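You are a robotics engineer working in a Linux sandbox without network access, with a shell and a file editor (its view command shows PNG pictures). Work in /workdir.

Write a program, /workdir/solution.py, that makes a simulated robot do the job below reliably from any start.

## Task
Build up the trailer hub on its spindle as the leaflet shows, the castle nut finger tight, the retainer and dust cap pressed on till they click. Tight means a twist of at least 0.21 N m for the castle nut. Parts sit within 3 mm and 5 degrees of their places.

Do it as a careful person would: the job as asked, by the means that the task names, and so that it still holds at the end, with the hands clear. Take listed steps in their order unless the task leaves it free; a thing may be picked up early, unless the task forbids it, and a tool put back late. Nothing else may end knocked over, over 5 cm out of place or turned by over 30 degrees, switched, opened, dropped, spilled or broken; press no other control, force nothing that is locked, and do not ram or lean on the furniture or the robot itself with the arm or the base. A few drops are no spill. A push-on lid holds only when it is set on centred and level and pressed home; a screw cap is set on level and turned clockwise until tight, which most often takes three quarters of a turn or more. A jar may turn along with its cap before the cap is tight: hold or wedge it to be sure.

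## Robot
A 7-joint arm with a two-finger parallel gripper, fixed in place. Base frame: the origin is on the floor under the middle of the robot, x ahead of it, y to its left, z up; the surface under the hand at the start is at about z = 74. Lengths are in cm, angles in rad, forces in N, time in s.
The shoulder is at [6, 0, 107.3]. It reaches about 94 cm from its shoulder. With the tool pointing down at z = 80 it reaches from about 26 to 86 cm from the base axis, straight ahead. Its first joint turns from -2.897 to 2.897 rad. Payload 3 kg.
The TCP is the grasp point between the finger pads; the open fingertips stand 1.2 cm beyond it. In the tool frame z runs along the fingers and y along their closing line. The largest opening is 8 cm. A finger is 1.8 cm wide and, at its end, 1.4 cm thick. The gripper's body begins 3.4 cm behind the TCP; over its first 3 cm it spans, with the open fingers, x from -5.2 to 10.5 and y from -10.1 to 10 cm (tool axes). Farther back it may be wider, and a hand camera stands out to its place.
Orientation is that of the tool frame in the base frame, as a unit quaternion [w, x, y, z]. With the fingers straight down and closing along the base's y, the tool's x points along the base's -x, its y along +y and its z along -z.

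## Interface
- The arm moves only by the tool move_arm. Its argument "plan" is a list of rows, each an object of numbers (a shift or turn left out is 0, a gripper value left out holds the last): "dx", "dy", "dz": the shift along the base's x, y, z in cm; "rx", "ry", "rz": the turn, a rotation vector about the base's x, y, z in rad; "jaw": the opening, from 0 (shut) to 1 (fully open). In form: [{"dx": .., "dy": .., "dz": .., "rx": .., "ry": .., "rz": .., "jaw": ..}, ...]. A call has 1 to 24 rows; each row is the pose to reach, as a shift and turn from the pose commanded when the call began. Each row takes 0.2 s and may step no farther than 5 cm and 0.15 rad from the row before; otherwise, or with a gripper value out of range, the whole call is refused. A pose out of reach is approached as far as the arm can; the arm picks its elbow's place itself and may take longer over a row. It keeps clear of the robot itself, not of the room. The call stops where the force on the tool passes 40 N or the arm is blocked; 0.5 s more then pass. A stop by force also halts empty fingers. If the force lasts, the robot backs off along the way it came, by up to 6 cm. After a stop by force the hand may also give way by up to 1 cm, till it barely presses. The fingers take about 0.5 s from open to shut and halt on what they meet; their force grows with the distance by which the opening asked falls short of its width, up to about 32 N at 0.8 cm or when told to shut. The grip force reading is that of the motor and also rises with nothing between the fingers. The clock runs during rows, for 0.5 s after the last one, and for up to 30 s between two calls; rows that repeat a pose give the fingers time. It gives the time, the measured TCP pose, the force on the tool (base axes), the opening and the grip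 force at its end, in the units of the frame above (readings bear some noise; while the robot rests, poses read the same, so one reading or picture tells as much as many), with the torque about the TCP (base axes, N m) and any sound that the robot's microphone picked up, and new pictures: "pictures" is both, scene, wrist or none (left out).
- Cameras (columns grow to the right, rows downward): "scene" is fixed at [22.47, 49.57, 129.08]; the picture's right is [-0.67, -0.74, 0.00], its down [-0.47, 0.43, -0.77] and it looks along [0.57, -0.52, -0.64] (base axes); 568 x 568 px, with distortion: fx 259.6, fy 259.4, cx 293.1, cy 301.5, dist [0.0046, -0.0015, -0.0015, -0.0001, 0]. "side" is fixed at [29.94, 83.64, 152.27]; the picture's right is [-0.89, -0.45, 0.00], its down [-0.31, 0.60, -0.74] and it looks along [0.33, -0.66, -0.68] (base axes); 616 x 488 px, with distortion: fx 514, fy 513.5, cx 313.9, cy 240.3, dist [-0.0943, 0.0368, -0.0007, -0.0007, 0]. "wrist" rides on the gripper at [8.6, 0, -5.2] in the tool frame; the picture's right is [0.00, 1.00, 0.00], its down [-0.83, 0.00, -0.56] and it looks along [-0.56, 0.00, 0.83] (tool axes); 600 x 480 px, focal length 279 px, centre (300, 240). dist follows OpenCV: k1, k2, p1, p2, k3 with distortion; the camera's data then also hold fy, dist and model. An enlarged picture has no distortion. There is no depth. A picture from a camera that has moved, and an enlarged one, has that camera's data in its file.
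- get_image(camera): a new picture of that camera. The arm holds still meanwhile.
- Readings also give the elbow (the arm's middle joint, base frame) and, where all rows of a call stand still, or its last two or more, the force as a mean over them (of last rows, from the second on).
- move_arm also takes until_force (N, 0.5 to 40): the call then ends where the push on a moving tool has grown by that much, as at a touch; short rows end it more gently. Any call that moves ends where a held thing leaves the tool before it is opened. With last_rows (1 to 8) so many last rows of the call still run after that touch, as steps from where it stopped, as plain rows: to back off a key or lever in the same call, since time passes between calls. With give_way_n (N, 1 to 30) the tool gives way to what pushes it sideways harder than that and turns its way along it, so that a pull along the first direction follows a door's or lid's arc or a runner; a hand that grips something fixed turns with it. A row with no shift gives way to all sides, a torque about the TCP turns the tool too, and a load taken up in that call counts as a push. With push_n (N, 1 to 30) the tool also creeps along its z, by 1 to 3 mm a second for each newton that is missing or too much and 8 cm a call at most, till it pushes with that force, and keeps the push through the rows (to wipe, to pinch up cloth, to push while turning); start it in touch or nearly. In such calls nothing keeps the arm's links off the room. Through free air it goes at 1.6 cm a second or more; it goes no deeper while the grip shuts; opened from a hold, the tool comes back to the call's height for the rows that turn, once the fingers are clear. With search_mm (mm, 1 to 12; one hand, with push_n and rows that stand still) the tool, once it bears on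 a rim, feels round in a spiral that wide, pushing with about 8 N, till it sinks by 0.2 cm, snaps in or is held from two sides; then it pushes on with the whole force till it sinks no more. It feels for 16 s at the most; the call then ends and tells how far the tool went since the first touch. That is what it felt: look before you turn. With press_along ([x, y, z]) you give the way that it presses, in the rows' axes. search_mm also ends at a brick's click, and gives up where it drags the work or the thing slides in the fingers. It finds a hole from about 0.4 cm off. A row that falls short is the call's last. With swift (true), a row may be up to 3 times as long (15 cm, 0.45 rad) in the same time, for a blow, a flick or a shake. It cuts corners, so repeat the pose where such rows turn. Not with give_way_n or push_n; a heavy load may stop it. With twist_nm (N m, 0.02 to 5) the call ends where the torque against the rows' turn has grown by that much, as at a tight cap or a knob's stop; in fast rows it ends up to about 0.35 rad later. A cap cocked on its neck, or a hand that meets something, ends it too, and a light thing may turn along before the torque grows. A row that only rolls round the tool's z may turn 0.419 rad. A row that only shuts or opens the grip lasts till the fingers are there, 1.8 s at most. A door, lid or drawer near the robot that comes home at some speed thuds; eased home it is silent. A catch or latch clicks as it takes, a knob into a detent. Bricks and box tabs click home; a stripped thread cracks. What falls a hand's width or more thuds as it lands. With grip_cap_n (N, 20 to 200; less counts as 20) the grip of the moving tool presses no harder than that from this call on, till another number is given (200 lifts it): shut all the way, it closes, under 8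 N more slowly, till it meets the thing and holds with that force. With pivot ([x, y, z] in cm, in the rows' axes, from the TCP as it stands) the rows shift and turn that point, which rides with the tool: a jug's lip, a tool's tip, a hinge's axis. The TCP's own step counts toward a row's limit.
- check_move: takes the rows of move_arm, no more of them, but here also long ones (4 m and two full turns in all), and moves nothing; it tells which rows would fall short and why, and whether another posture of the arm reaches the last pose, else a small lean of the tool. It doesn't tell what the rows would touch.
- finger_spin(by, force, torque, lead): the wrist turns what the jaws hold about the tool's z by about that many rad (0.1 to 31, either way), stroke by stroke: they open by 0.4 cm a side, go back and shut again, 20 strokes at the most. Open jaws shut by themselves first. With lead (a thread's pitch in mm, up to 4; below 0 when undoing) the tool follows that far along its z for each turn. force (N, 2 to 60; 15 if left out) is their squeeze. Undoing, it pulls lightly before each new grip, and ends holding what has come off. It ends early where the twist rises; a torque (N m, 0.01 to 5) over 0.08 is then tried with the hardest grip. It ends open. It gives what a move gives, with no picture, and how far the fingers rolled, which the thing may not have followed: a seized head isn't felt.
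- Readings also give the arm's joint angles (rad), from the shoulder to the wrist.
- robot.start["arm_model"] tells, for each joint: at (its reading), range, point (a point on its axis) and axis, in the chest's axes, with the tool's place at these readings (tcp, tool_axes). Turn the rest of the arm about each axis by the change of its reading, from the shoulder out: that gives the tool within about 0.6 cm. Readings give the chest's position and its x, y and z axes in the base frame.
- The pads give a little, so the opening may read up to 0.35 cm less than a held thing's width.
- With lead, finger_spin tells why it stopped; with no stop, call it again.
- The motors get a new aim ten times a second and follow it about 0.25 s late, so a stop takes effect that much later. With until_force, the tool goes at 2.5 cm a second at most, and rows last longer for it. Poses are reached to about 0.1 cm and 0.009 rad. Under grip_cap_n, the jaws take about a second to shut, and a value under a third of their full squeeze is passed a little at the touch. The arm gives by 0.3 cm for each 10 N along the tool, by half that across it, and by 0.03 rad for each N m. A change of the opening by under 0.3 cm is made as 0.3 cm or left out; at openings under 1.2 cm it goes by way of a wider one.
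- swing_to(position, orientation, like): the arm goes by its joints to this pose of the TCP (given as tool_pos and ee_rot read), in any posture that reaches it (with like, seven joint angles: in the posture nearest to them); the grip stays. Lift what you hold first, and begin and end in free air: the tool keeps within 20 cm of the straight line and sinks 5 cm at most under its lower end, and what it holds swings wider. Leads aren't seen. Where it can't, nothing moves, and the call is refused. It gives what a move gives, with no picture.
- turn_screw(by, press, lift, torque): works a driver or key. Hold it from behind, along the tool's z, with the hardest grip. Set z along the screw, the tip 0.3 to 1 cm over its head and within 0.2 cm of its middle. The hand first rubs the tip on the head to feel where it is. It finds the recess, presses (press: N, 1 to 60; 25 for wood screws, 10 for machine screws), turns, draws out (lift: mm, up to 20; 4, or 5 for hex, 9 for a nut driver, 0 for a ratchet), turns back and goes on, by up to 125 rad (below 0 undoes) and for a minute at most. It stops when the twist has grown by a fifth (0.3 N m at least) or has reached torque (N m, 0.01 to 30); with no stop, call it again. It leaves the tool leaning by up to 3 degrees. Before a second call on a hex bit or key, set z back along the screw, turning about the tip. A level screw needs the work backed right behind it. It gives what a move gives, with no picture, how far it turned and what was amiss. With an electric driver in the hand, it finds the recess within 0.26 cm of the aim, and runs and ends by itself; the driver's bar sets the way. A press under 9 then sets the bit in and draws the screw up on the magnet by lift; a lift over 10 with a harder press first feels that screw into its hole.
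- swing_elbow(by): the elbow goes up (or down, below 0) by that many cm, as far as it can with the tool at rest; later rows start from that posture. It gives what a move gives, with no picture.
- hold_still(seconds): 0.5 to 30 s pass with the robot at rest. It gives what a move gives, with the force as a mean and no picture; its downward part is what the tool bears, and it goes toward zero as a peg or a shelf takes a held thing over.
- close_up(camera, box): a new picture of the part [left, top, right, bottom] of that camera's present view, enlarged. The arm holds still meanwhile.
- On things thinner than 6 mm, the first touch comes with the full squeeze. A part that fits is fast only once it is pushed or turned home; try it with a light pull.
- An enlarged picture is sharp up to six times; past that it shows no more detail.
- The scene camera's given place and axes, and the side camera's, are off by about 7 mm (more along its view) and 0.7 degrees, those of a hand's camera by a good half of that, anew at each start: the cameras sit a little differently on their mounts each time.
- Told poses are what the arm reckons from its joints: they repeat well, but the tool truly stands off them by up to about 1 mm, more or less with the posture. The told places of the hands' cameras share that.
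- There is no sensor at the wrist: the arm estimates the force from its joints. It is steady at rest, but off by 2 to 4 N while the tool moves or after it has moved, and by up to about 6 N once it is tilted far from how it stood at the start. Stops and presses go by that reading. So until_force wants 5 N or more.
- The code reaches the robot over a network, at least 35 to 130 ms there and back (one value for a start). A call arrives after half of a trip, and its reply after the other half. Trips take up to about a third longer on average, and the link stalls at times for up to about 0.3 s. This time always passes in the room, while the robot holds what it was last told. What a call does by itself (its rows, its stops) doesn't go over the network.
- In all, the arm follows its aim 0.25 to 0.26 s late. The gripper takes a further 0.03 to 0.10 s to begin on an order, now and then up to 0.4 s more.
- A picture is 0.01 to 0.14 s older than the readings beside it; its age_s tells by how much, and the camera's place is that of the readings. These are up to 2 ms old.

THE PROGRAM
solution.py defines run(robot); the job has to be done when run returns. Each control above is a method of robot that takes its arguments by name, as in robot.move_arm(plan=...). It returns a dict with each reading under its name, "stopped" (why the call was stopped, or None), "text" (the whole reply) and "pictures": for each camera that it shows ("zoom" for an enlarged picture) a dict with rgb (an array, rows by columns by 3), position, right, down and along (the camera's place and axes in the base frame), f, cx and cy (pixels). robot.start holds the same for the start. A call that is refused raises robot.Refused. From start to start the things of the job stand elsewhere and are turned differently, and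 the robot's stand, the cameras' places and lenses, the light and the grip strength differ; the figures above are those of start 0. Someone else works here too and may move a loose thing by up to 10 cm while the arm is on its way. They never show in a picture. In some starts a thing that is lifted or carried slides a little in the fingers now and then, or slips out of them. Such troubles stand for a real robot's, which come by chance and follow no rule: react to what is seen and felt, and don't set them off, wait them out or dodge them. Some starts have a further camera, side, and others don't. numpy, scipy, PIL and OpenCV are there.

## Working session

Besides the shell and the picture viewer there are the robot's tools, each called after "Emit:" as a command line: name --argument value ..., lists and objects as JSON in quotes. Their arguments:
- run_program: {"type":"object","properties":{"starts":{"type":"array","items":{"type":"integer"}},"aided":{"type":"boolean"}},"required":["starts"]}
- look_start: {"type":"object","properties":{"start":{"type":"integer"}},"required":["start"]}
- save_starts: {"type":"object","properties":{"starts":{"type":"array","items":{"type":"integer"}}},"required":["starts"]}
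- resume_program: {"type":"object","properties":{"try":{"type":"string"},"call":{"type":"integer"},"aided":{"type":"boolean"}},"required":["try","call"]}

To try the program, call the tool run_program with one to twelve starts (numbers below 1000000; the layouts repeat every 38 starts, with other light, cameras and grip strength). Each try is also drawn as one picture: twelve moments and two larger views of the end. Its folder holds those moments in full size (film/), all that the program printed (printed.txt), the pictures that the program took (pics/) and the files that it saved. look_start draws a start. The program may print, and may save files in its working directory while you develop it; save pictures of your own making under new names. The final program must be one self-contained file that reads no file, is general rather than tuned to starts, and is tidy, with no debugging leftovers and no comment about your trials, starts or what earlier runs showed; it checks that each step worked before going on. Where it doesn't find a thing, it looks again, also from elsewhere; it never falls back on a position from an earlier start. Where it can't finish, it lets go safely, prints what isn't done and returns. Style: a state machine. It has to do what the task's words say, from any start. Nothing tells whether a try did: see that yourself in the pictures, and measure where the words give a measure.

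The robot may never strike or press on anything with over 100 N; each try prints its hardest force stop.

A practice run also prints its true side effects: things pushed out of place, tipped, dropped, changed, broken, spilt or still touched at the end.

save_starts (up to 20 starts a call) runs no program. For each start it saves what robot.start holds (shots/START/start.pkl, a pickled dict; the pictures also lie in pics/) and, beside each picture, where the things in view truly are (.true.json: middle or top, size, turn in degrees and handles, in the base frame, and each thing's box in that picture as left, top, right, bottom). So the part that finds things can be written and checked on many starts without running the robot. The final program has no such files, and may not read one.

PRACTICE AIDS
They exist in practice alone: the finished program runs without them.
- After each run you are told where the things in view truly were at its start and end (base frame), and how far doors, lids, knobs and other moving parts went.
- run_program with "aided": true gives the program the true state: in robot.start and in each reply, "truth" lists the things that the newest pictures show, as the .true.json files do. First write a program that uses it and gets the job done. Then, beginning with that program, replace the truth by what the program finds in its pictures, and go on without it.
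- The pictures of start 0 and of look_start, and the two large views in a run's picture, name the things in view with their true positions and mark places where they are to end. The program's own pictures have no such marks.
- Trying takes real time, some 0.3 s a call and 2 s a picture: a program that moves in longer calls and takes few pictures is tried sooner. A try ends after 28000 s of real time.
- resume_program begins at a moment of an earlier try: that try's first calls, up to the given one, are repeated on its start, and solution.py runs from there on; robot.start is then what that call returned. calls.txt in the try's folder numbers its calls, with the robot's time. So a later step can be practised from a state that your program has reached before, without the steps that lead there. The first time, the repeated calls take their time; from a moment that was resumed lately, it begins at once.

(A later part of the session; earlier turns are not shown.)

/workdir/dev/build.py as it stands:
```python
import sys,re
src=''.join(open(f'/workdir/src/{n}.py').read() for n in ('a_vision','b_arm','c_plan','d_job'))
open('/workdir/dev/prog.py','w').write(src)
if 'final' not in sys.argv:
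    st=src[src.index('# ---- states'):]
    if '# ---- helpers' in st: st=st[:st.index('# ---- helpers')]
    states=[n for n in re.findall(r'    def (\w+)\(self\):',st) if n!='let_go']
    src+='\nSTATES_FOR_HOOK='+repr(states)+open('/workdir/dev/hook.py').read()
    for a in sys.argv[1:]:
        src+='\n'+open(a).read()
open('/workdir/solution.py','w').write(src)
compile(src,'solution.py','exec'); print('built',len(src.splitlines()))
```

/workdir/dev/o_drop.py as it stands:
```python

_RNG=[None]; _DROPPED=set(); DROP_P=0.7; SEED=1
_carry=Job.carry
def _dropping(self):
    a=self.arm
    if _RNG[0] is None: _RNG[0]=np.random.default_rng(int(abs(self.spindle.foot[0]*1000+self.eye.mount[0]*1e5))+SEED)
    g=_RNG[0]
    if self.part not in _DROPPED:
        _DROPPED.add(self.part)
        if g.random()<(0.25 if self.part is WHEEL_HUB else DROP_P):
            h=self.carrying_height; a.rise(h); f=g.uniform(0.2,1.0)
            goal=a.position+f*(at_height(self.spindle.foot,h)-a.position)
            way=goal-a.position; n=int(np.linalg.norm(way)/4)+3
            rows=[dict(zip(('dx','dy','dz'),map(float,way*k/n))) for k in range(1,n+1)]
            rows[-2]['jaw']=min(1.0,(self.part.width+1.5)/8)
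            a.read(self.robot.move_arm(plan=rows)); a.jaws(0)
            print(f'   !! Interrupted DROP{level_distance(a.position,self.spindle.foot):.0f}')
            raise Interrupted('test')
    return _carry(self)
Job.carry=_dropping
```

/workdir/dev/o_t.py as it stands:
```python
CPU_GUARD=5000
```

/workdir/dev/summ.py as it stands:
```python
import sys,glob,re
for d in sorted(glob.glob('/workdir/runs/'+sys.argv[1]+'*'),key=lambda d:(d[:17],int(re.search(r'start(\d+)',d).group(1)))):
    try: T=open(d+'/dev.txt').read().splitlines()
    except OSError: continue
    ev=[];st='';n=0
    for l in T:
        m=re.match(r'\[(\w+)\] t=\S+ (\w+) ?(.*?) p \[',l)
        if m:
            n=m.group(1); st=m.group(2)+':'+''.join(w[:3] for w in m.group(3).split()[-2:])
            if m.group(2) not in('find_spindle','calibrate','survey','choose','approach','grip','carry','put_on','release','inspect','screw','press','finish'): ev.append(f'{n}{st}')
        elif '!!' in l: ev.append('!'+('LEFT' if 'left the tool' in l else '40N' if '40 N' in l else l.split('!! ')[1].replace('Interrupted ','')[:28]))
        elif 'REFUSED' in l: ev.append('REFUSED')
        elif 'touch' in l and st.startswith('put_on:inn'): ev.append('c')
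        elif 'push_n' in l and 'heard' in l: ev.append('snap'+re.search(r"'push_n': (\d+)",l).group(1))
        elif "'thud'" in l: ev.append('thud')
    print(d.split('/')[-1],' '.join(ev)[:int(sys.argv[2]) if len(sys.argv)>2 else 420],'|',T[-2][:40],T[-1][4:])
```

```bash
cd /workdir && cut -c1-190 $(ls -d runs/100*)/dev.txt | head -50
```

```text
[1] t=None survey outer bearing p [ 38.94  19.98 110.  ] op 6.76
    leaflet [21.2  5.2  0. ] -0.15 0.0
[3] t=375.9 choose outer bearing p [ 39.03  19.93 110.  ] op 6.76
[3] t=375.9 approach spindle washer p [ 39.03  19.93 110.  ] op 6.76
    fit[2] WASHER [61.14 -6.09 75.53] tilt 0.0 m 0.91 
    grasp roll 0.57 tilt 0.50 shift [0.  0.  0.8] cost 4.2 direct False
[7] t=381.2 grip spindle washer p [61.06 -6.01 83.55] op 5.86
    fit[3] WASHER [61.12 -6.12 75.54] tilt 0.0 m 0.91 
[13] t=392.0 set_down spindle washer p [61.06 -6.13 78.46] op 3.68 held [0.42 0.   0.84] [-0.48 -0.   -0.88]
      17 move_arm {'until_force': 6} p [58.92, -20.26, 75.51] F [0.2, -0.3, -1.3] op 3.68 {"row 14: touch; the commanded pose now lies on the row's line, as far
[20] t=404.6 survey spindle washer p [ 57.6  -19.77  78.11] op 6.09
    fit[5] WASHER [ 58.89 -20.24  74.04] tilt 0.0 m 0.93 
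[25] t=412.1 choose spindle washer p [ 38.98  19.97 110.03] op 6.09
[25] t=412.1 approach spindle washer p [ 38.98  19.97 110.03] op 6.09
    fit[6] WASHER [ 59.   -20.35  73.99] tilt 0.0 m 0.89 
    grasp roll -0.00 tilt -0.00 shift [0.   0.   0.85] cost 0.0 direct True
[29] t=419.9 grip spindle washer p [ 58.86 -20.18  82.02] op 5.77
    fit[7] WASHER [ 58.97 -20.33  73.92] tilt 0.0 m 0.95 
      33 move_arm {'until_force': 6} p [58.97, -20.35, 75.22] F [-0.3, -0.5, -1.6] op 5.77 {"row 15: touch; the commanded pose now lies on the row's line, as far
[35] t=430.7 carry spindle washer p [ 58.93 -20.34  77.24] op 3.65 held [0.02 0.   1.3 ] [ 0.  0. -1.]
    fit[8] WASHER [63.   19.99 90.79] tilt 0.3 m 0.95 
[38] t=435.4 put_on spindle washer p [63.   20.03 92.1 ] op 3.65 held [ 0.01 -0.04  1.31] [ 0. -0. -1.]
[40] t=439.9 release spindle washer p [62.99 20.03 87.63] op 3.65 held [ 0.01 -0.04  1.31] [ 0. -0. -1.]
[42] t=441.8 inspect spindle washer p [63.   20.02 87.62] op 6.06
    fit[9] WASHER [62.97 19.99 85.7 ] tilt 0.2 m 0.94 
[45] t=444.6 survey spindle washer p [63.09 19.96 94.12] op 6.06
[47] t=447.3 finish spindle washer p [ 39.01  19.91 109.94] op 6.06
The hub is built up.
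END t 448.4 calls 48 pictures 11 cpu 6
```

```bash
cd /workdir && python dev/build.py dev/o_t.py && rm -rf src_v6 && cp -r src src_v6
```

```text
built 1725
```

Emit:
run_program --starts '[97,98,99,100,101,102,103,172,200,201,202,203]'

```text
start 97: the program ran to its end; ended at 509 s after 242 calls; force stops 0; side effects: none; picture: runs/101_start97/film.png
truly, at the start (base frame, cm): grease seal middle [42.3, 31.0, 74.4], turned 123.0 degrees; taper bearing middle [54.3, 30.7, 74.7], turned 31.0 degrees; wheel hub middle [72.5, 42.3, 78.0], turned -176.0 degrees; taper bearing middle [65.7, 2.1, 74.8], turned 72.0 degrees; spindle washer middle [61.2, -6.1, 75.7], turned 89.0 degrees; castle nut middle [54.0, 22.6, 74.9], turned -8.0 degrees; nut retainer middle [51.9, 10.7, 74.5], turned -117.0 degrees; dust cap middle [75.2, 30.3, 75.6], turned 52.0 degrees
truly, at the end (base frame, cm): grease seal middle [63.0, 20.0, 78.2], turned 100.0 degrees; taper bearing middle [63.0, 20.0, 79.5], turned -45.0 degrees; wheel hub middle [63.0, 20.0, 82.4], turned -161.0 degrees; taper bearing middle [63.0, 20.0, 85.0], turned 18.0 degrees; spindle washer middle [63.0, 20.0, 85.9], turned 113.0 degrees; castle nut middle [63.0, 20.0, 86.9], turned 37.0 degrees; nut retainer middle [63.0, 20.0, 88.0], turned -124.0 degrees; dust cap middle [63.0, 20.0, 87.4], turned 77.0 degrees; leaflet middle [93.9, 23.9, 87.3], turned -97.0 degrees; washer rest middle [61.2, -6.1, 74.8], turned -1.0 degrees
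The hub is built up.
END t 508.7 calls 242 pictures 63 cpu 50

start 98: the program ran to its end; ended at 532 s after 249 calls; force stops 1, the hardest at 40 N; side effects: none; picture: runs/101_start98/film.png
truly, at the start (base frame, cm): grease seal middle [59.9, 8.1, 74.4], turned 150.0 degrees; taper bearing middle [52.6, 28.3, 74.7], turned -110.0 degrees; wheel hub middle [65.3, 42.1, 78.0], turned -152.0 degrees; taper bearing middle [64.2, 0.7, 74.8], turned 73.0 degrees; spindle washer middle [67.8, -12.4, 75.7], turned 84.0 degrees; castle nut middle [47.4, -0.9, 74.9], turned -147.0 degrees; nut retainer middle [52.6, 10.5, 74.5], turned 149.0 degrees; dust cap middle [75.7, 28.5, 75.6], turned -155.0 degrees; washer rest middle [67.8, -12.4, 74.8], turned -6.0 degrees
truly, at the end (base frame, cm): grease seal middle [68.0, 20.0, 78.2], turned 145.0 degrees; taper bearing middle [68.0, 20.0, 79.5], turned -134.0 degrees; wheel hub middle [68.0, 20.0, 82.4], turned -164.0 degrees; taper bearing middle [68.0, 20.0, 85.0], turned 86.0 degrees; spindle washer middle [67.9, 20.0, 85.9], turned 110.0 degrees; castle nut middle [68.0, 20.0, 86.9], turned 111.0 degrees; nut retainer middle [68.0, 20.0, 88.0], turned 153.0 degrees; dust cap middle [68.0, 20.0, 87.4], turned -145.0 degrees; leaflet middle [94.5, 14.4, 87.3], turned -87.0 degrees
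The hub is built up.
END t 531.6 calls 249 pictures 66 cpu 56

start 99: the program ran to its end; ended at 590 s after 293 calls; force stops 0; side effects: none; picture: runs/101_start99/film.png
truly, at the start (base frame, cm): grease seal middle [49.9, 25.4, 74.4], turned 87.0 degrees; taper bearing middle [58.5, 48.8, 74.7], turned 111.0 degrees; wheel hub middle [72.8, 38.4, 78.0], turned -168.0 degrees; taper bearing middle [67.7, -1.2, 74.8], turned 60.0 degrees; spindle washer middle [49.1, -0.1, 75.7], turned 52.0 degrees; castle nut middle [49.9, 16.4, 74.9], turned 165.0 degrees; nut retainer middle [78.7, 14.8, 74.5], turned 67.0 degrees; dust cap middle [72.0, 22.3, 75.6], turned -113.0 degrees; washer rest middle [49.1, -0.1, 74.8], turned -38.0 degrees
truly, at the end (base frame, cm): grease seal middle [63.0, 20.0, 78.2], turned 140.0 degrees; taper bearing middle [63.0, 20.0, 79.5], turned 45.0 degrees; wheel hub middle [63.0, 20.0, 82.4], turned -161.0 degrees; taper bearing middle [63.0, 20.0, 85.0], turned 80.0 degrees; spindle washer middle [63.0, 20.0, 85.9], turned 118.0 degrees; castle nut middle [63.0, 20.0, 86.9], turned 159.0 degrees; nut retainer middle [63.0, 20.0, 88.0], turned 95.0 degrees; dust cap middle [63.0, 20.0, 87.4], turned -67.0 degrees; leaflet middle [93.1, 12.1, 87.3], turned -90.0 degrees; washer rest middle [49.1, -0.1, 74.8], turned -38.0 degrees
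The hub is built up.
END t 589.5 calls 293 pictures 78 cpu 61

start 100: the program ran to its end; ended at 620 s after 305 calls; force stops 0; side effects: none; picture: runs/101_start100/film.png
truly, at the start (base frame, cm): grease seal middle [30.9, 48.3, 74.4], turned 81.0 degrees; taper bearing middle [72.7, 45.6, 74.7], turned -60.0 degrees; wheel hub middle [57.9, 55.4, 78.0], turned 155.0 degrees; taper bearing middle [76.1, 21.4, 74.8], turned 108.0 degrees; spindle washer middle [66.9, 13.7, 75.7], turned 114.0 degrees; castle nut middle [58.6, 23.8, 74.9], turned -93.0 degrees; nut retainer middle [85.5, 13.1, 74.5], turned 2.0 degrees; dust cap middle [51.5, 41.1, 75.6], turned 110.0 degrees
truly, at the end (base frame, cm): grease seal middle [65.8, 37.5, 78.2], turned 57.0 degrees; taper bearing middle [65.8, 37.5, 79.5], turned 164.0 degrees; wheel hub middle [65.8, 37.5, 82.4], turned 119.0 degrees; taper bearing middle [65.7, 37.5, 85.0], turned 121.0 degrees; spindle washer middle [65.7, 37.5, 85.9], turned 123.0 degrees; castle nut middle [65.8, 37.5, 86.9], turned 163.0 degrees; nut retainer middle [65.8, 37.5, 88.0], turned 23.0 degrees; dust cap middle [65.8, 37.5, 87.5], turned 130.0 degrees; leaflet middle [93.6, 54.9, 87.3], turned -48.0 degrees; washer rest middle [66.9, 13.7, 74.8], turned 24.0 degrees
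The hub is built up.
END t 619.9 calls 305 pictures 79 cpu 60

start 101: the program ran to its end; ended at 743 s after 315 calls; force stops 0; side effects: none; picture: runs/101_start101/film.png
truly, at the start (base frame, cm): grease seal middle [37.2, 49.8, 74.4], turned 16.0 degrees; taper bearing middle [32.7, 66.1, 74.7], turned 28.0 degrees; wheel hub middle [38.6, 80.7, 78.0], turned 155.0 degrees; taper bearing middle [59.7, 38.8, 74.8], turned 98.0 degrees; spindle washer middle [70.3, 30.6, 75.7], turned 140.0 degrees; castle nut middle [43.1, 44.4, 74.9], turned -171.0 degrees; nut retainer middle [62.1, 55.0, 74.5], turned -69.0 degrees; dust cap middle [50.7, 68.1, 75.6], turned 68.0 degrees
truly, at the end (base frame, cm): grease seal middle [51.6, 51.6, 78.2], turned 52.0 degrees; taper bearing middle [51.6, 51.6, 79.5], turned 22.0 degrees; wheel hub middle [51.7, 51.7, 82.4], turned 139.0 degrees; taper bearing middle [51.6, 51.7, 85.0], turned 42.0 degrees; spindle washer middle [51.6, 51.6, 85.9], turned 141.0 degrees; castle nut middle [51.6, 51.6, 86.9], turned 70.0 degrees; nut retainer middle [51.6, 51.6, 88.0], turned 147.0 degrees; dust cap middle [51.6, 51.7, 87.4], turned -136.0 degrees; leaflet middle [75.3, 71.5, 87.3], turned -43.0 degrees
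The hub is built up.
END t 742.8 calls 315 pictures 84 cpu 311

start 102: the program ran to its end; ended at 477 s after 223 calls; force stops 0; side effects: none; picture: runs/101_start102/film.png
truly, at the start (base frame, cm): grease seal middle [72.0, 41.4, 74.4], turned -75.0 degrees; taper bearing middle [77.6, 25.7, 74.7], turned -119.0 degrees; wheel hub middle [51.4, 37.4, 78.0], turned -56.0 degrees; taper bearing middle [66.3, 11.6, 74.8], turned 92.0 degrees; spindle washer middle [43.6, 2.1, 75.7], turned 77.0 degrees; castle nut middle [49.3, 17.5, 74.9], turned 166.0 degrees; nut retainer middle [57.6, 1.5, 74.5], turned -10.0 degrees; dust cap middle [78.8, 17.5, 75.6], turned -12.0 degrees
truly, at the end (base frame, cm): grease seal middle [63.0, 25.0, 78.2], turned -70.0 degrees; taper bearing middle [63.0, 25.0, 79.5], turned -67.0 degrees; wheel hub middle [63.0, 25.0, 82.4], turned -67.0 degrees; taper bearing middle [63.0, 25.0, 85.0], turned 12.0 degrees; spindle washer middle [62.9, 25.0, 85.9], turned 114.0 degrees; castle nut middle [63.0, 25.0, 86.9], turned 162.0 degrees; nut retainer middle [63.0, 25.0, 88.0], turned 10.0 degrees; dust cap middle [63.0, 25.0, 87.4], turned 13.0 degrees; leaflet middle [94.6, 25.2, 87.3], turned -90.0 degrees
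The hub is built up.
END t 477.4 calls 223 pictures 61 cpu 47

start 103: the program ran to its end; ended at 539 s after 251 calls; force stops 0; side effects: none; picture: runs/101_start103/film.png
truly, at the start (base frame, cm): grease seal middle [77.0, 22.0, 74.4], turned 8.0 degrees; taper bearing middle [46.1, 7.5, 74.7], turned -151.0 degrees; wheel hub middle [57.2, 28.2, 78.0], turned -84.0 degrees; taper bearing middle [52.2, -1.9, 74.8], turned 80.0 degrees; spindle washer middle [54.8, -12.3, 75.7], turned 118.0 degrees; castle nut middle [75.2, 7.2, 74.9], turned -13.0 degrees; nut retainer middle [79.6, -12.0, 74.5], turned -42.0 degrees; dust cap middle [65.9, -3.1, 75.6], turned -142.0 degrees; washer rest middle [54.8, -12.3, 74.8], turned 28.0 degrees
truly, at the end (base frame, cm): grease seal middle [63.0, 10.0, 78.2], turned -1.0 degrees; taper bearing middle [63.0, 10.0, 79.5], turned -180.0 degrees; wheel hub middle [63.0, 10.0, 82.4], turned -80.0 degrees; taper bearing middle [63.0, 10.0, 85.0], turned 27.0 degrees; spindle washer middle [63.0, 10.1, 85.9], turned 101.0 degrees; castle nut middle [63.0, 10.0, 86.9], turned -154.0 degrees; nut retainer middle [63.0, 10.0, 88.0], turned -24.0 degrees; dust cap middle [63.0, 10.0, 87.4], turned 141.0 degrees; leaflet middle [94.5, 17.3, 87.3], turned -89.0 degrees; washer rest middle [54.8, -12.3, 74.8], turned 28.0 degrees
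The hub is built up.
END t 539.0 calls 251 pictures 66 cpu 62

start 172: the program ran to its end; ended at 592 s after 289 calls; force stops 0; side effects: none; picture: runs/101_start172/film.png
truly, at the start (base frame, cm): grease seal middle [70.9, 11.2, 74.4], turned 114.0 degrees; taper bearing middle [67.5, 51.5, 74.7], turned 140.0 degrees; wheel hub middle [74.8, 35.0, 78.0], turned 43.0 degrees; taper bearing middle [58.6, 6.7, 74.8], turned 105.0 degrees; spindle washer middle [66.0, -6.8, 75.7], turned 107.0 degrees; castle nut middle [53.1, -7.8, 74.9], turned 135.0 degrees; nut retainer middle [73.9, 1.4, 74.5], turned -93.0 degrees; dust cap middle [92.0, 4.8, 75.6], turned 86.0 degrees
truly, at the end (base frame, cm): grease seal middle [68.0, 25.0, 78.2], turned 82.0 degrees; taper bearing middle [68.0, 25.0, 79.5], turned 113.0 degrees; wheel hub middle [68.0, 25.0, 82.4], turned 23.0 degrees; taper bearing middle [68.0, 25.0, 85.0], turned 119.0 degrees; spindle washer middle [68.0, 25.0, 85.9], turned 116.0 degrees; castle nut middle [68.0, 25.0, 86.9], turned 159.0 degrees; nut retainer middle [68.0, 25.0, 88.0], turned -75.0 degrees; dust cap middle [68.0, 25.0, 87.4], turned 75.0 degrees; leaflet middle [98.5, 33.9, 87.3], turned -98.0 degrees
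The hub is built up.
END t 592.1 calls 289 pictures 82 cpu 72

start 200: the program ran to its end; ended at 704 s after 319 calls; force stops 0; side effects: none; picture: runs/101_start200/film.png
truly, at the start (base frame, cm): grease seal middle [58.0, 22.2, 74.4], turned -116.0 degrees; taper bearing middle [76.1, 50.5, 74.7], turned -69.0 degrees; wheel hub middle [55.3, 45.7, 78.0], turned 165.0 degrees; taper bearing middle [70.2, 17.5, 74.8], turned 108.0 degrees; spindle washer middle [70.6, 5.8, 75.7], turned 112.0 degrees; castle nut middle [83.3, 13.8, 74.9], turned -22.0 degrees; nut retainer middle [48.6, 14.7, 74.5], turned -137.0 degrees; dust cap middle [70.4, -4.7, 75.6], turned 35.0 degrees
truly, at the end (base frame, cm): grease seal middle [73.0, 30.0, 78.2], turned -103.0 degrees; taper bearing middle [73.0, 30.0, 79.5], turned 94.0 degrees; wheel hub middle [73.0, 30.1, 82.4], turned 22.0 degrees; taper bearing middle [73.0, 30.0, 85.0], turned 57.0 degrees; spindle washer middle [73.0, 30.0, 85.9], turned 116.0 degrees; castle nut middle [73.0, 30.0, 86.9], turned 29.0 degrees; nut retainer middle [73.0, 30.0, 88.0], turned -132.0 degrees; dust cap middle [73.0, 30.1, 87.5], turned 63.0 degrees; leaflet middle [100.2, 30.4, 87.3], turned -89.0 degrees; washer rest middle [70.6, 5.8, 74.8], turned 22.0 degrees
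The hub is built up.
END t 704.4 calls 319 pictures 83 cpu 125

start 201: the program ran to its end; ended at 741 s after 328 calls; force stops 0; side effects: none; picture: runs/101_start201/film.png
truly, at the start (base frame, cm): grease seal middle [60.5, 51.6, 74.4], turned -117.0 degrees; taper bearing middle [61.6, 61.7, 74.7], turned -66.0 degrees; wheel hub middle [73.6, 46.6, 78.0], turned -19.0 degrees; taper bearing middle [45.5, 19.7, 74.8], turned 107.0 degrees; spindle washer middle [49.0, 1.9, 75.7], turned 101.0 degrees; castle nut middle [70.3, 16.7, 74.9], turned -117.0 degrees; nut retainer middle [72.9, 29.3, 74.5], turned -8.0 degrees; dust cap middle [55.0, 15.6, 75.6], turned -104.0 degrees
truly, at the end (base frame, cm): grease seal middle [63.0, 30.0, 78.2], turned -86.0 degrees; taper bearing middle [63.0, 30.0, 79.5], turned -113.0 degrees; wheel hub middle [63.0, 29.9, 82.4], turned -90.0 degrees; taper bearing middle [63.0, 30.0, 85.0], turned 84.0 degrees; spindle washer middle [63.1, 30.0, 85.9], turned 96.0 degrees; castle nut middle [63.0, 30.0, 86.9], turned 150.0 degrees; nut retainer middle [63.0, 30.0, 88.0], turned -155.0 degrees; dust cap middle [63.0, 29.9, 87.4], turned -101.0 degrees; leaflet middle [95.6, 27.0, 87.3], turned -88.0 degrees
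The hub is built up.
END t 740.8 calls 328 pictures 85 cpu 140

start 202: the program ran to its end; ended at 585 s after 287 calls; force stops 0; side effects: none; picture: runs/101_start202/film.png
truly, at the start (base frame, cm): grease seal middle [61.2, 20.0, 74.4], turned -39.0 degrees; taper bearing middle [71.9, 43.3, 74.7], turned -112.0 degrees; wheel hub middle [69.9, 57.6, 78.0], turned 148.0 degrees; taper bearing middle [67.0, 11.0, 74.8], turned 97.0 degrees; spindle washer middle [58.5, 0.2, 75.7], turned 86.0 degrees; castle nut middle [77.2, 22.4, 74.9], turned 95.0 degrees; nut retainer middle [78.4, 32.1, 74.5], turned -137.0 degrees; dust cap middle [68.7, 1.0, 75.6], turned 20.0 degrees; washer rest middle [58.5, 0.2, 74.8], turned -4.0 degrees
truly, at the end (base frame, cm): grease seal middle [68.0, 30.0, 78.2], turned -36.0 degrees; taper bearing middle [68.0, 30.0, 79.5], turned 161.0 degrees; wheel hub middle [68.0, 30.0, 82.4], turned 113.0 degrees; taper bearing middle [68.0, 30.1, 85.0], turned 136.0 degrees; spindle washer middle [67.9, 30.0, 85.9], turned 118.0 degrees; castle nut middle [68.0, 30.0, 86.9], turned 147.0 degrees; nut retainer middle [68.0, 30.0, 88.0], turned 71.0 degrees; dust cap middle [68.0, 30.0, 87.5], turned 44.0 degrees; leaflet middle [97.9, 37.6, 87.3], turned -92.0 degrees
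The hub is built up.
END t 585.4 calls 287 pictures 72 cpu 65

start 203: the program ran to its end; ended at 609 s after 265 calls; force stops 0; side effects: none; picture: runs/101_start203/film.png
truly, at the start (base frame, cm): grease seal middle [52.6, 20.4, 74.4], turned -19.0 degrees; taper bearing middle [62.0, 13.9, 74.7], turned -26.0 degrees; wheel hub middle [74.6, 23.5, 78.0], turned 106.0 degrees; taper bearing middle [49.8, -18.8, 74.8], turned 53.0 degrees; spindle washer middle [64.7, -32.5, 75.7], turned 79.0 degrees; castle nut middle [66.9, -12.5, 74.9], turned 57.0 degrees; nut retainer middle [79.6, -26.2, 74.5], turned 142.0 degrees; dust cap middle [75.5, -10.3, 75.6], turned 158.0 degrees
truly, at the end (base frame, cm): grease seal middle [63.0, 0.0, 78.2], turned -52.0 degrees; taper bearing middle [63.0, 0.0, 79.5], turned -67.0 degrees; wheel hub middle [63.0, 0.0, 82.4], turned 90.0 degrees; taper bearing middle [63.0, 0.0, 85.0], turned 71.0 degrees; spindle washer middle [62.9, 0.0, 85.9], turned 94.0 degrees; castle nut middle [63.0, 0.0, 86.9], turned -25.0 degrees; nut retainer middle [63.0, 0.0, 88.0], turned 146.0 degrees; dust cap middle [63.0, 0.0, 87.4], turned 148.0 degrees; leaflet middle [95.0, 1.3, 87.3], turned -88.0 degrees
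The hub is built up.
END t 609.4 calls 265 pictures 74 cpu 271
```

```bash
cd /workdir && python dev/summ.py 101 400 | sed 's/16find_leaflet:gresea//'
```

```text
101_start97  87set_down:casnut snap30 snap20 | The hub is built up. t 508.7 calls 242 pictures 63 cpu 50
101_start98  c 90set_down:duscap snap30 snap30 | The hub is built up. t 531.6 calls 249 pictures 66 cpu 56
101_start99  !the fingers missed the part 40recover:gresea 103set_down:nutret 125set_down:duscap !LEFT 239recover:nutret snap30 snap10 | The hub is built up. t 589.5 calls 293 pictures 78 cpu 61
101_start100  51recover:gresea 51set_down:gresea !the part isn't there 91recover:innbea 108set_down:innbea 246set_down:nutret snap20 snap10 | The hub is built up. t 619.9 calls 305 pictures 79 cpu 60
101_start101 20find_leaflet:gresea thud !LEFT 78recover:innbea 117set_down:casnut 138set_down:nutret 159set_down:whehub snap20 snap30 | The hub is built up. t 742.8 calls 315 pictures 84 cpu 311
101_start102 17find_leaflet:gresea snap30 snap30 | The hub is built up. t 477.4 calls 223 pictures 61 cpu 47
101_start103  95set_down:casnut snap30 snap30 | The hub is built up. t 539.0 calls 251 pictures 66 cpu 62
101_start172  72set_down:innbea c !the hand met something 117recover:whehub snap30 254set_down:duscap snap10 | The hub is built up. t 592.1 calls 289 pictures 82 cpu 72
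101_start200 21find_leaflet:gresea 68set_down:innbea thud !LEFT 69recover:innbea 86set_down:innbea thud !LEFT 133recover:whehub 145tip_up:whehub 165set_down:whehub snap20 snap30 | The hub is built up. t 704.4 calls 319 pictures 83 cpu 125
101_start201  66set_down:innbea c 114set_down:nutret 137set_down:whehub thud !LEFT 159recover:whehub 171tip_up:whehub snap30 snap20 | The hub is built up. t 740.8 calls 328 pictures 85 cpu 140
101_start202  c 89set_down:casnut 111set_down:nutret 133set_down:whehub snap30 snap30 | The hub is built up. t 585.4 calls 287 pictures 72 cpu 65
101_start203  95set_down:casnut !LEFT 184recover:casnut snap30 snap30 | The hub is built up. t 609.4 calls 265 pictures 74 cpu 271
```

```bash
cd /workdir && grep -B4 -A1 '40 N' runs/101_start98/dev.txt | cut -c1-200; echo; grep -B6 -A2 'fingers missed' runs/101_start99/dev.txt runs/098_start65/dev.txt -h | cut -c1-200; echo; grep -B8 '^\[51\].*set_down' runs/101_start100/dev.txt | cut -c1-200; echo; grep -B8 -A8 'hand met' runs/101_start172/dev.txt | cut -c1-220
```

```text
    fit[25] NARROW_END_UP [52.42 28.23 74.02] tilt 0.0 m 0.95 
    grasp roll 0.00 tilt -0.00 shift [0.   0.   0.25] cost 0.0 direct True
[58] t=90.5 grip inner bearing p [52.41 28.2  82.14] op 6.38
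    fit[26] NARROW_END_UP [52.42 28.22 74.01] tilt 0.0 m 0.98 
      63 move_arm {} p [52.33, 28.29, 75.19] F [0.5, -0.8, -0.2] op 4.87 {'row 1: the force on the tool passed its limit at 40 N (the readings 
[65] t=102.8 carry inner bearing p [52.34 28.37 77.16] op 4.27 held [ 0.02 -0.    1.19] [ 0.  0. -1.]

[31] t=40.8 choose grease seal p [ 38.93  20.04 109.99] op 8.01
[31] t=40.8 approach grease seal p [ 38.93  20.04 109.99] op 8.01
    fit[20] SEAL [49.84 25.39 73.98] tilt 0.0 m 0.85 
    grasp roll -0.26 tilt -0.00 shift [0.  0.  0.9] cost 0.1 direct True
[35] t=53.0 grip grease seal p [49.8  25.37 82.46] op 6.6
    fit[21] SEAL [49.84 25.4  73.97] tilt 0.0 m 0.92 
   !! Interrupted the fingers missed the part
[40] t=62.3 recover grease seal p [49.83 25.47 75.4 ] op 2.75
[42] t=65.1 survey grease seal p [49.8  25.41 93.12] op 6.93
--
[31] t=41.3 choose grease seal p [ 38.98  10.02 109.99] op 8.0
[31] t=41.3 approach grease seal p [ 38.98  10.02 109.99] op 8.0
    fit[20] SEAL [76.94 21.96 74.  ] tilt 0.0 m 0.94 
    grasp roll 0.00 tilt -0.00 shift [0.  0.  0.9] cost 0.0 direct True
[35] t=54.5 grip grease seal p [76.78 21.91 82.35] op 6.6
    fit[21] SEAL [76.96 21.96 73.96] tilt 0.0 m 0.97 
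   !! Interrupted the fingers missed the part
[40] t=63.0 recover grease seal p [76.96 21.99 75.27] op 2.69
[42] t=65.8 survey grease seal p [76.94 21.93 93.16] op 6.89

    grasp roll 0.00 tilt -0.00 shift [0.  0.  0.9] cost 0.0 direct True
[37] t=56.3 grip grease seal p [30.86 48.09 82.47] op 6.6
    fit[22] SEAL [30.79 48.28 73.94] tilt 0.0 m 0.95 
[43] t=67.6 carry grease seal p [30.83 48.32 77.27] op 3.48 held [0.04 0.   1.35] [-0. -0. -1.]
    fit[23] SEAL [65.82 37.56 90.09] tilt 27.5 m 0.34 
    fit[24] SEAL [65.48 38.05 91.44] tilt 27.4 m 0.21 
    fit[25] SEAL [65.92 37.38 97.15] tilt 17.5 m 0.08 
[51] t=83.3 recover grease seal p [65.71 37.49 98.11] op 3.48 held [0.04 0.   1.35] [-0. -0. -1.]
[51] t=83.3 set_down grease seal p [65.71 37.49 98.11] op 3.48 held [0.04 0.   1.35] [-0. -0. -1.]

    fit[43] CAP [78.89 25.93 73.99] tilt 0.0 m 0.16 
[110] t=169.2 choose inner bearing p [ 44.03  25.08 110.02] op 6.75
[110] t=169.2 approach wheel hub p [ 44.03  25.08 110.02] op 6.75
    fit[44] HUB [74.89 34.99 73.99] tilt 0.0 m 0.83 
    grasp roll -2.86 tilt -0.00 shift [0.  0.  2.3] cost 0.9 direct True
[115] t=181.6 grip wheel hub p [74.86 35.05 87.35] op 7.75
      116 move_arm {'until_force': 6} p [74.88, 34.91, 83.33] F [0.3, -0.3, 1.6] op 7.75 {"row 11: touch; the commanded pose now lies on the row's line, as far
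      117 move_arm {'until_force': 12} p [74.91, 35.01, 83.28] F [0.3, -0.8, 1.0] op 7.75 {"row 3: touch; the commanded pose now lies on the row's line, as far 
   !! Interrupted the hand met something
[117] t=187.3 recover wheel hub p [74.91 35.01 83.28] op 7.75
[119] t=189.4 survey wheel hub p [74.88 34.96 93.12] op 7.75
    fit[46] HUB [73.52 40.31 74.06] tilt 0.0 m 0.93 
    fit[47] CAP [76.92 24.01 74.  ] tilt 0.0 m 0.09 
    fit[48] CAP [81.16 42.83 73.99] tilt 0.0 m 0.16 
[125] t=196.6 choose wheel hub p [ 44.03  25.06 110.01] op 7.75
[125] t=196.6 approach wheel hub p [ 44.03  25.06 110.01] op 7.75
    fit[49] HUB [73.54 40.31 73.97] tilt 0.0 m 0.93 
```

```bash
cd /workdir && python dev/build.py dev/o_drop.py dev/o_t.py
```

```text
built 1746
```

Emit:
run_program --starts '[135,136,137,138,139,140,141,210,204,205,206,207]'

```text
start 135: the program ran to its end; ended at 817 s after 233 calls; force stops 1, the hardest at 40 N; side effects: none; picture: runs/102_start135/film.png
truly, at the start (base frame, cm): grease seal middle [42.3, 31.0, 74.4], turned 123.0 degrees; taper bearing middle [54.3, 30.7, 74.7], turned 31.0 degrees; wheel hub middle [72.6, 42.3, 78.0], turned -177.0 degrees; taper bearing middle [65.7, 2.0, 74.8], turned 72.0 degrees; spindle washer middle [61.2, -6.1, 75.7], turned 89.0 degrees; castle nut middle [54.0, 22.5, 74.9], turned -8.0 degrees; nut retainer middle [51.9, 10.7, 74.5], turned -117.0 degrees; dust cap middle [75.2, 30.2, 75.6], turned 51.0 degrees; washer rest middle [61.2, -6.1, 74.8], turned -1.0 degrees
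truly, at the end (base frame, cm): grease seal middle [57.7, 22.4, 75.2], turned 109.0 degrees; taper bearing middle [54.3, 30.7, 74.7], turned 31.0 degrees; wheel hub middle [72.6, 42.3, 78.0], turned -177.0 degrees; taper bearing middle [65.7, 2.0, 74.8], turned 72.0 degrees; spindle washer middle [61.2, -6.1, 75.7], turned 89.0 degrees; castle nut middle [54.0, 22.5, 74.9], turned -8.0 degrees; nut retainer middle [51.9, 10.7, 74.5], turned -117.0 degrees; dust cap middle [75.2, 30.2, 75.6], turned 51.0 degrees
Stopped: the grease seal couldn't be fitted. Not fitted: grease seal, inner bearing, wheel hub, outer bearing, spindle washer, castle nut, nut retainer, dust cap.
END t 817.0 calls 233 pictures 96 cpu 500

start 136: the program ran to its end; ended at 550 s after 211 calls; force stops 0; side effects: none; picture: runs/102_start136/film.png
truly, at the start (base frame, cm): grease seal middle [59.9, 8.1, 74.4], turned 150.0 degrees; taper bearing middle [52.6, 28.3, 74.7], turned -110.0 degrees; wheel hub middle [65.3, 42.1, 78.0], turned -152.0 degrees; taper bearing middle [64.2, 0.7, 74.8], turned 73.0 degrees; spindle washer middle [67.8, -12.4, 75.7], turned 84.0 degrees; castle nut middle [47.4, -0.9, 74.9], turned -147.0 degrees; nut retainer middle [52.6, 10.5, 74.5], turned 149.0 degrees; dust cap middle [75.7, 28.5, 75.6], turned -155.0 degrees; washer rest middle [67.8, -12.4, 74.8], turned -6.0 degrees
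truly, at the end (base frame, cm): grease seal middle [68.0, 20.0, 78.2], turned 132.0 degrees; taper bearing middle [68.0, 20.0, 79.5], turned -67.0 degrees; wheel hub middle [66.9, 54.9, 78.4], turned 176.0 degrees; taper bearing middle [64.2, 0.7, 74.8], turned 73.0 degrees; spindle washer middle [67.8, -12.4, 75.7], turned 84.0 degrees; castle nut middle [47.4, -0.9, 74.9], turned -147.0 degrees; nut retainer middle [52.6, 10.5, 74.5], turned 149.0 degrees; dust cap middle [50.4, 29.6, 75.6], turned -128.0 degrees
Stopped: the wheel hub is out of reach. Not fitted: wheel hub, outer bearing, spindle washer, castle nut, nut retainer, dust cap.
END t 549.8 calls 211 pictures 66 cpu 812

start 137: the program ran to its end; ended at 1043 s after 533 calls; force stops 1, the hardest at 40 N; side effects: hub inner was dropped, not set down; hub nut was dropped, not set down; hub outer was dropped, not set down; picture: runs/102_start137/film.png
truly, at the start (base frame, cm): grease seal middle [49.9, 25.4, 74.4], turned 87.0 degrees; taper bearing middle [58.5, 48.8, 74.7], turned 111.0 degrees; wheel hub middle [72.8, 38.4, 78.0], turned -168.0 degrees; taper bearing middle [67.7, -1.2, 74.8], turned 60.0 degrees; spindle washer middle [49.1, 0.0, 75.7], turned 52.0 degrees; castle nut middle [49.9, 16.4, 74.9], turned 165.0 degrees; nut retainer middle [78.7, 14.8, 74.5], turned 67.0 degrees; dust cap middle [72.0, 22.3, 75.6], turned -113.0 degrees; washer rest middle [49.1, 0.0, 74.8], turned -38.0 degrees
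truly, at the end (base frame, cm): 
The hub is built up.
END t 1042.7 calls 533 pictures 142 cpu 188

start 138: the program ran to its end; ended at 1205 s after 556 calls; force stops 0; side effects: hub inner was dropped, not set down; hub outer was dropped, not set down; hub nut was dropped, not set down; picture: runs/102_start138/film.png
truly, at the start (base frame, cm): grease seal middle [30.9, 48.3, 74.4], turned 81.0 degrees; taper bearing middle [72.7, 45.6, 74.7], turned -60.0 degrees; wheel hub middle [57.9, 55.4, 78.0], turned 155.0 degrees; taper bearing middle [76.1, 21.4, 74.8], turned 108.0 degrees; spindle washer middle [66.9, 13.7, 75.7], turned 114.0 degrees; castle nut middle [58.6, 23.8, 74.9], turned -93.0 degrees; nut retainer middle [85.5, 13.1, 74.5], turned 2.0 degrees; dust cap middle [51.5, 41.1, 75.6], turned 110.0 degrees; washer rest middle [66.9, 13.7, 74.8], turned 24.0 degrees
truly, at the end (base frame, cm): grease seal middle [65.7, 37.5, 78.2], turned 91.0 degrees; taper bearing middle [65.8, 37.5, 79.5], turned -135.0 degrees; wheel hub middle [65.8, 37.5, 82.4], turned -148.0 degrees; taper bearing middle [65.8, 37.5, 85.0], turned 24.0 degrees; spindle washer middle [65.7, 37.5, 85.9], turned 36.0 degrees; castle nut middle [65.8, 37.5, 86.9], turned 119.0 degrees; nut retainer middle [65.8, 37.5, 88.0], turned 20.0 degrees; dust cap middle [65.8, 37.5, 87.4], turned -107.0 degrees; leaflet middle [93.6, 54.9, 87.3], turned -48.0 degrees; washer rest middle [66.9, 13.7, 74.8], turned 24.0 degrees
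The hub is built up.
END t 1204.8 calls 556 pictures 146 cpu 276

start 139: the program ran to its end; ended at 1005 s after 485 calls; force stops 0; side effects: hub outer was dropped, not set down; hub nut was dropped, not set down; hub inner was dropped, not set down; picture: runs/102_start139/film.png
truly, at the start (base frame, cm): grease seal middle [37.2, 49.8, 74.4], turned 16.0 degrees; taper bearing middle [32.7, 66.1, 74.7], turned 28.0 degrees; wheel hub middle [38.6, 80.7, 78.0], turned 155.0 degrees; taper bearing middle [59.7, 38.8, 74.8], turned 98.0 degrees; spindle washer middle [70.3, 30.6, 75.7], turned 140.0 degrees; castle nut middle [43.1, 44.4, 74.9], turned -171.0 degrees; nut retainer middle [62.1, 55.0, 74.5], turned -69.0 degrees; dust cap middle [50.7, 68.1, 75.6], turned 68.0 degrees
truly, at the end (base frame, cm): grease seal middle [51.6, 51.6, 78.2], turned 52.0 degrees; taper bearing middle [51.6, 51.6, 79.5], turned 68.0 degrees; wheel hub middle [51.6, 51.6, 82.4], turned 138.0 degrees; taper bearing middle [51.6, 51.6, 85.0], turned -93.0 degrees; spindle washer middle [51.6, 51.6, 85.9], turned 141.0 degrees; castle nut middle [51.6, 51.6, 86.9], turned -172.0 degrees; nut retainer middle [51.6, 51.6, 88.0], turned 111.0 degrees; dust cap middle [51.6, 51.6, 87.4], turned -30.0 degrees; leaflet middle [75.3, 71.5, 87.3], turned -43.0 degrees
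The hub is built up.
END t 1005.0 calls 485 pictures 123 cpu 338

start 140: the program crashed; ended at 3526 s after 575 calls; force stops 0; side effects: none; picture: runs/102_start140/film.png
truly, at the start (base frame, cm): grease seal middle [72.0, 41.4, 74.4], turned -75.0 degrees; taper bearing middle [77.6, 25.7, 74.7], turned -119.0 degrees; wheel hub middle [51.4, 37.4, 78.0], turned -56.0 degrees; taper bearing middle [66.3, 11.6, 74.8], turned 92.0 degrees; spindle washer middle [43.6, 2.1, 75.7], turned 77.0 degrees; castle nut middle [49.3, 17.5, 74.9], turned 166.0 degrees; nut retainer middle [57.6, 1.5, 74.5], turned -10.0 degrees; dust cap middle [78.8, 17.5, 75.6], turned -12.0 degrees
truly, at the end (base frame, cm): grease seal middle [63.0, 25.0, 78.2], turned -82.0 degrees; taper bearing middle [63.0, 25.0, 79.5], turned 129.0 degrees; wheel hub middle [62.9, 25.0, 82.4], turned -64.0 degrees; taper bearing middle [63.0, 25.0, 85.0], turned 25.0 degrees; spindle washer middle [62.9, 25.0, 85.9], turned 115.0 degrees; castle nut middle [58.9, 22.9, 81.4], turned 164.0 degrees; nut retainer middle [57.6, 1.5, 74.5], turned -10.0 degrees; dust cap middle [78.8, 17.5, 75.6], turned -12.0 degrees; leaflet middle [94.6, 25.2, 87.3], turned -90.0 degrees; washer rest middle [43.6, 2.1, 74.8], turned -13.0 degrees
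END t 3224.2 calls 575 pictures 334 cpu 5006
Traceback (most recent call last):
  File "solution.py", line 1015, in run
    state = state()
  File "solution.py", line 1703, in state
    return f(self)
  File "solution.py", line 1309, in hunt
    poses = [self.sight_loose([part], Pose(spot), 1.8)[1] for spot in spots]
             ~~~~~~~~~~~~~~~~^^^^^^^^^^^^^^^^^^^^^^^^^
  File "solution.py", line 1130, in sight_loose
    view, point = self.eye.close(shape, guess, reach + (3.5 if shape is WASHER else 1.0)), guess.place(shape.bulk)
                  ~~~~~~~~~~~~~~^^^^^^^^^^^^^^^^^^^^^^^^^^^^^^^^^^^^^^^^^^^^^^^^^^^^^^^^^
  File "solution.py", line 667, in close
    reply = self.arm.robot.close_up(camera="wrist", box=[int(v) for v in (*corner, *(corner + box))])
  File "solution.py", line 1637, in call
    if _tm.process_time() > CPU_GUARD: raise SystemError('cpu guard')
                                       ^^^^^^^^^^^^^^^^^^^^^^^^^^^^^^
SystemError: cpu guard

During handling of the above exception, another exception occurred:

Traceback (most recent call last):
  File "solution.py", line 1720, in run
    job.run()
    ~~~~~~~^^
  File "solution.py", line 1020, in run
    self.stop(reason)
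    ~~~~~~~~~^^^^^^^^
  File "solution.py", line 1593, in stop
    self.let_go()
    ~~~~~~~~~~~^^
  File "solution.py", line 1571, in let_go
    arm.jaws(self.part.width + 2.3)
    ~~~~~~~~^^^^^^^^^^^^^^^^^^^^^^^
  File "solution.py", line 573, in jaws
    if not self.read(self.robot.move_arm(plan=plan), self.aim)["stopped"]:
                     ~~~~~~~~~~~~~~~~~~~^^^^^^^^^^^
  File "solution.py", line 1637, in call
    if _tm.process_time() > CPU_GUARD: raise SystemError('cpu guard')
                                       ^^^^^^^^^^^^^^^^^^^^^^^^^^^^^^
SystemError: cpu guard

start 141: the program ran to its end; ended at 1267 s after 517 calls; force stops 0; side effects: none; picture: runs/102_start141/film.png
truly, at the start (base frame, cm): grease seal middle [77.0, 22.0, 74.4], turned 8.0 degrees; taper bearing middle [46.1, 7.5, 74.7], turned -151.0 degrees; wheel hub middle [57.2, 28.2, 78.0], turned -84.0 degrees; taper bearing middle [52.2, -1.9, 74.8], turned 80.0 degrees; spindle washer middle [54.8, -12.3, 75.7], turned 118.0 degrees; castle nut middle [75.2, 7.2, 74.9], turned -13.0 degrees; nut retainer middle [79.6, -12.0, 74.5], turned -42.0 degrees; dust cap middle [65.9, -3.1, 75.6], turned -142.0 degrees
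truly, at the end (base frame, cm): grease seal middle [63.0, 10.0, 78.3], turned -150.0 degrees; taper bearing middle [63.0, 10.0, 79.5], turned 90.0 degrees; wheel hub middle [63.0, 10.1, 82.4], turned -80.0 degrees; taper bearing middle [63.0, 10.0, 85.0], turned 47.0 degrees; spindle washer middle [63.0, 10.1, 85.9], turned 88.0 degrees; castle nut middle [63.0, 10.0, 86.9], turned -91.0 degrees; nut retainer middle [63.0, 10.0, 88.0], turned -164.0 degrees; dust cap middle [63.0, 10.1, 87.4], turned 5.0 degrees; leaflet middle [94.5, 17.3, 87.3], turned -89.0 degrees; washer rest middle [54.8, -12.3, 74.8], turned 28.0 degrees
The hub is built up.
END t 1266.7 calls 517 pictures 144 cpu 406

start 210: the program ran to its end; ended at 388 s after 143 calls; force stops 0; side effects: none; picture: runs/102_start210/film.png
truly, at the start (base frame, cm): grease seal middle [70.9, 11.2, 74.4], turned 114.0 degrees; taper bearing middle [67.5, 51.5, 74.7], turned 140.0 degrees; wheel hub middle [74.8, 35.0, 78.0], turned 43.0 degrees; taper bearing middle [58.6, 6.7, 74.8], turned 105.0 degrees; spindle washer middle [66.0, -6.8, 75.7], turned 107.0 degrees; castle nut middle [53.1, -7.8, 74.9], turned 135.0 degrees; nut retainer middle [73.9, 1.4, 74.5], turned -93.0 degrees; dust cap middle [92.0, 4.8, 75.6], turned 86.0 degrees
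truly, at the end (base frame, cm): grease seal middle [68.0, 25.0, 78.2], turned 78.0 degrees; taper bearing middle [68.0, 25.0, 79.5], turned 113.0 degrees; wheel hub middle [92.4, 64.4, 78.0], turned 22.0 degrees; taper bearing middle [58.6, 6.7, 74.8], turned 105.0 degrees; spindle washer middle [66.0, -6.8, 75.7], turned 107.0 degrees; castle nut middle [53.1, -7.8, 74.9], turned 135.0 degrees; nut retainer middle [73.9, 1.4, 74.5], turned -93.0 degrees; dust cap middle [92.0, 4.8, 75.6], turned 86.0 degrees; leaflet middle [99.3, 33.6, 87.3], turned -101.0 degrees
Stopped: the wheel hub is out of reach. Not fitted: wheel hub, outer bearing, spindle washer, castle nut, nut retainer, dust cap.
END t 387.5 calls 143 pictures 57 cpu 734

start 204: the program ran to its end; ended at 522 s after 194 calls; force stops 0; side effects: none; picture: runs/102_start204/film.png
truly, at the start (base frame, cm): grease seal middle [55.6, 35.6, 74.4], turned -74.0 degrees; taper bearing middle [79.9, 24.6, 74.7], turned -159.0 degrees; wheel hub middle [73.3, 37.9, 78.0], turned -127.0 degrees; taper bearing middle [58.7, -0.1, 74.8], turned 125.0 degrees; spindle washer middle [69.3, -3.9, 75.7], turned 106.0 degrees; castle nut middle [51.1, 20.3, 74.9], turned -121.0 degrees; nut retainer middle [70.5, 10.0, 74.5], turned -119.0 degrees; dust cap middle [37.9, 0.0, 75.6], turned 163.0 degrees
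truly, at the end (base frame, cm): grease seal middle [51.4, 20.1, 75.3], turned -29.0 degrees; taper bearing middle [79.9, 24.6, 74.7], turned -159.0 degrees; wheel hub middle [73.3, 37.9, 78.0], turned -127.0 degrees; taper bearing middle [58.7, -0.1, 74.8], turned 125.0 degrees; spindle washer middle [69.3, -3.9, 75.7], turned 106.0 degrees; castle nut middle [51.4, 20.3, 74.9], turned -121.0 degrees; nut retainer middle [70.5, 10.0, 74.5], turned -119.0 degrees; dust cap middle [37.9, 0.0, 75.6], turned 163.0 degrees; washer rest middle [69.3, -3.9, 74.8], turned 16.0 degrees; leaflet middle [95.4, 19.6, 87.3], turned -92.0 degrees
Stopped: the grease seal couldn't be fitted. Not fitted: grease seal, inner bearing, wheel hub, outer bearing, spindle washer, castle nut, nut retainer, dust cap.
END t 521.5 calls 194 pictures 75 cpu 258

start 205: the program ran to its end; ended at 1627 s after 283 calls; force stops 5, the hardest at 40 N; side effects: none; picture: runs/102_start205/film.png
truly, at the start (base frame, cm): grease seal middle [46.6, 38.4, 74.4], turned 101.0 degrees; taper bearing middle [72.8, 32.4, 74.7], turned -28.0 degrees; wheel hub middle [53.2, 21.0, 78.0], turned 45.0 degrees; taper bearing middle [51.1, 2.7, 74.8], turned 68.0 degrees; spindle washer middle [60.1, 2.9, 75.7], turned 119.0 degrees; castle nut middle [74.0, 25.5, 74.9], turned 44.0 degrees; nut retainer middle [71.2, 11.6, 74.5], turned -52.0 degrees; dust cap middle [70.8, -2.8, 75.6], turned -162.0 degrees; washer rest middle [60.1, 2.9, 74.8], turned 29.0 degrees
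truly, at the end (base frame, cm): grease seal middle [57.6, 24.0, 75.1], turned 96.0 degrees; taper bearing middle [72.8, 32.4, 74.7], turned -28.0 degrees; wheel hub middle [43.2, 42.9, 78.0], turned 64.0 degrees; taper bearing middle [51.1, 2.7, 74.8], turned 68.0 degrees; spindle washer middle [60.1, 2.9, 75.7], turned 119.0 degrees; castle nut middle [74.0, 25.5, 74.9], turned 44.0 degrees; nut retainer middle [71.2, 11.6, 74.5], turned -52.0 degrees; dust cap middle [70.8, -2.8, 75.6], turned -162.0 degrees; washer rest middle [60.1, 2.9, 74.8], turned 29.0 degrees; leaflet middle [91.8, 20.1, 87.3], turned -85.0 degrees
Stopped: the fingers met something. Not fitted: grease seal, inner bearing, wheel hub, outer bearing, spindle washer, castle nut, nut retainer, dust cap.
END t 1626.9 calls 283 pictures 144 cpu 1586

start 206: the program ran to its end; ended at 742 s after 392 calls; force stops 0; side effects: none; picture: runs/102_start206/film.png
truly, at the start (base frame, cm): grease seal middle [80.3, 28.7, 74.4], turned 106.0 degrees; taper bearing middle [61.0, 36.7, 74.7], turned -61.0 degrees; wheel hub middle [78.2, 41.8, 78.0], turned -101.0 degrees; taper bearing middle [52.4, 8.8, 74.8], turned 100.0 degrees; spindle washer middle [55.2, -3.4, 75.7], turned 71.0 degrees; castle nut middle [55.5, 25.5, 74.9], turned -36.0 degrees; nut retainer middle [79.6, 18.4, 74.5], turned -98.0 degrees; dust cap middle [73.1, -1.5, 75.6], turned 127.0 degrees; washer rest middle [55.2, -3.4, 74.8], turned -19.0 degrees
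truly, at the end (base frame, cm): grease seal middle [68.0, 20.0, 78.2], turned 43.0 degrees; taper bearing middle [68.0, 20.0, 79.5], turned 23.0 degrees; wheel hub middle [68.0, 20.0, 82.4], turned -72.0 degrees; taper bearing middle [68.0, 20.0, 85.0], turned 112.0 degrees; spindle washer middle [68.0, 20.0, 85.9], turned 42.0 degrees; castle nut middle [68.0, 20.0, 86.9], turned -28.0 degrees; nut retainer middle [68.0, 20.0, 88.0], turned -131.0 degrees; dust cap middle [68.0, 20.0, 87.4], turned 80.0 degrees; leaflet middle [101.3, 16.6, 87.3], turned -90.0 degrees; washer rest middle [55.2, -3.4, 74.8], turned -19.0 degrees
The hub is built up.
END t 741.8 calls 392 pictures 96 cpu 77

start 207: the program ran to its end; ended at 842 s after 342 calls; force stops 0; side effects: none; picture: runs/102_start207/film.png
truly, at the start (base frame, cm): grease seal middle [44.2, 42.8, 74.4], turned 52.0 degrees; taper bearing middle [74.1, 55.8, 74.7], turned 160.0 degrees; wheel hub middle [72.3, 36.4, 78.0], turned -109.0 degrees; taper bearing middle [49.6, 17.8, 74.8], turned 110.0 degrees; spindle washer middle [67.9, 5.0, 75.7], turned 106.0 degrees; castle nut middle [49.6, 31.8, 74.9], turned -158.0 degrees; nut retainer middle [47.6, 3.2, 74.5], turned -28.0 degrees; dust cap middle [67.9, 21.6, 75.6], turned -107.0 degrees; washer rest middle [67.9, 5.0, 74.8], turned 16.0 degrees
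truly, at the end (base frame, cm): grease seal middle [63.0, 35.0, 78.3], turned 35.0 degrees; taper bearing middle [63.0, 35.0, 79.5], turned 68.0 degrees; wheel hub middle [63.0, 35.0, 82.4], turned 126.0 degrees; taper bearing middle [63.0, 35.0, 85.0], turned 117.0 degrees; spindle washer middle [63.0, 35.0, 85.9], turned 130.0 degrees; castle nut middle [63.0, 35.0, 86.9], turned -178.0 degrees; nut retainer middle [63.0, 35.0, 88.0], turned -2.0 degrees; dust cap middle [63.0, 35.0, 87.4], turned -154.0 degrees; leaflet middle [95.2, 34.3, 87.3], turned -90.0 degrees
The hub is built up.
END t 841.9 calls 342 pictures 96 cpu 243
```

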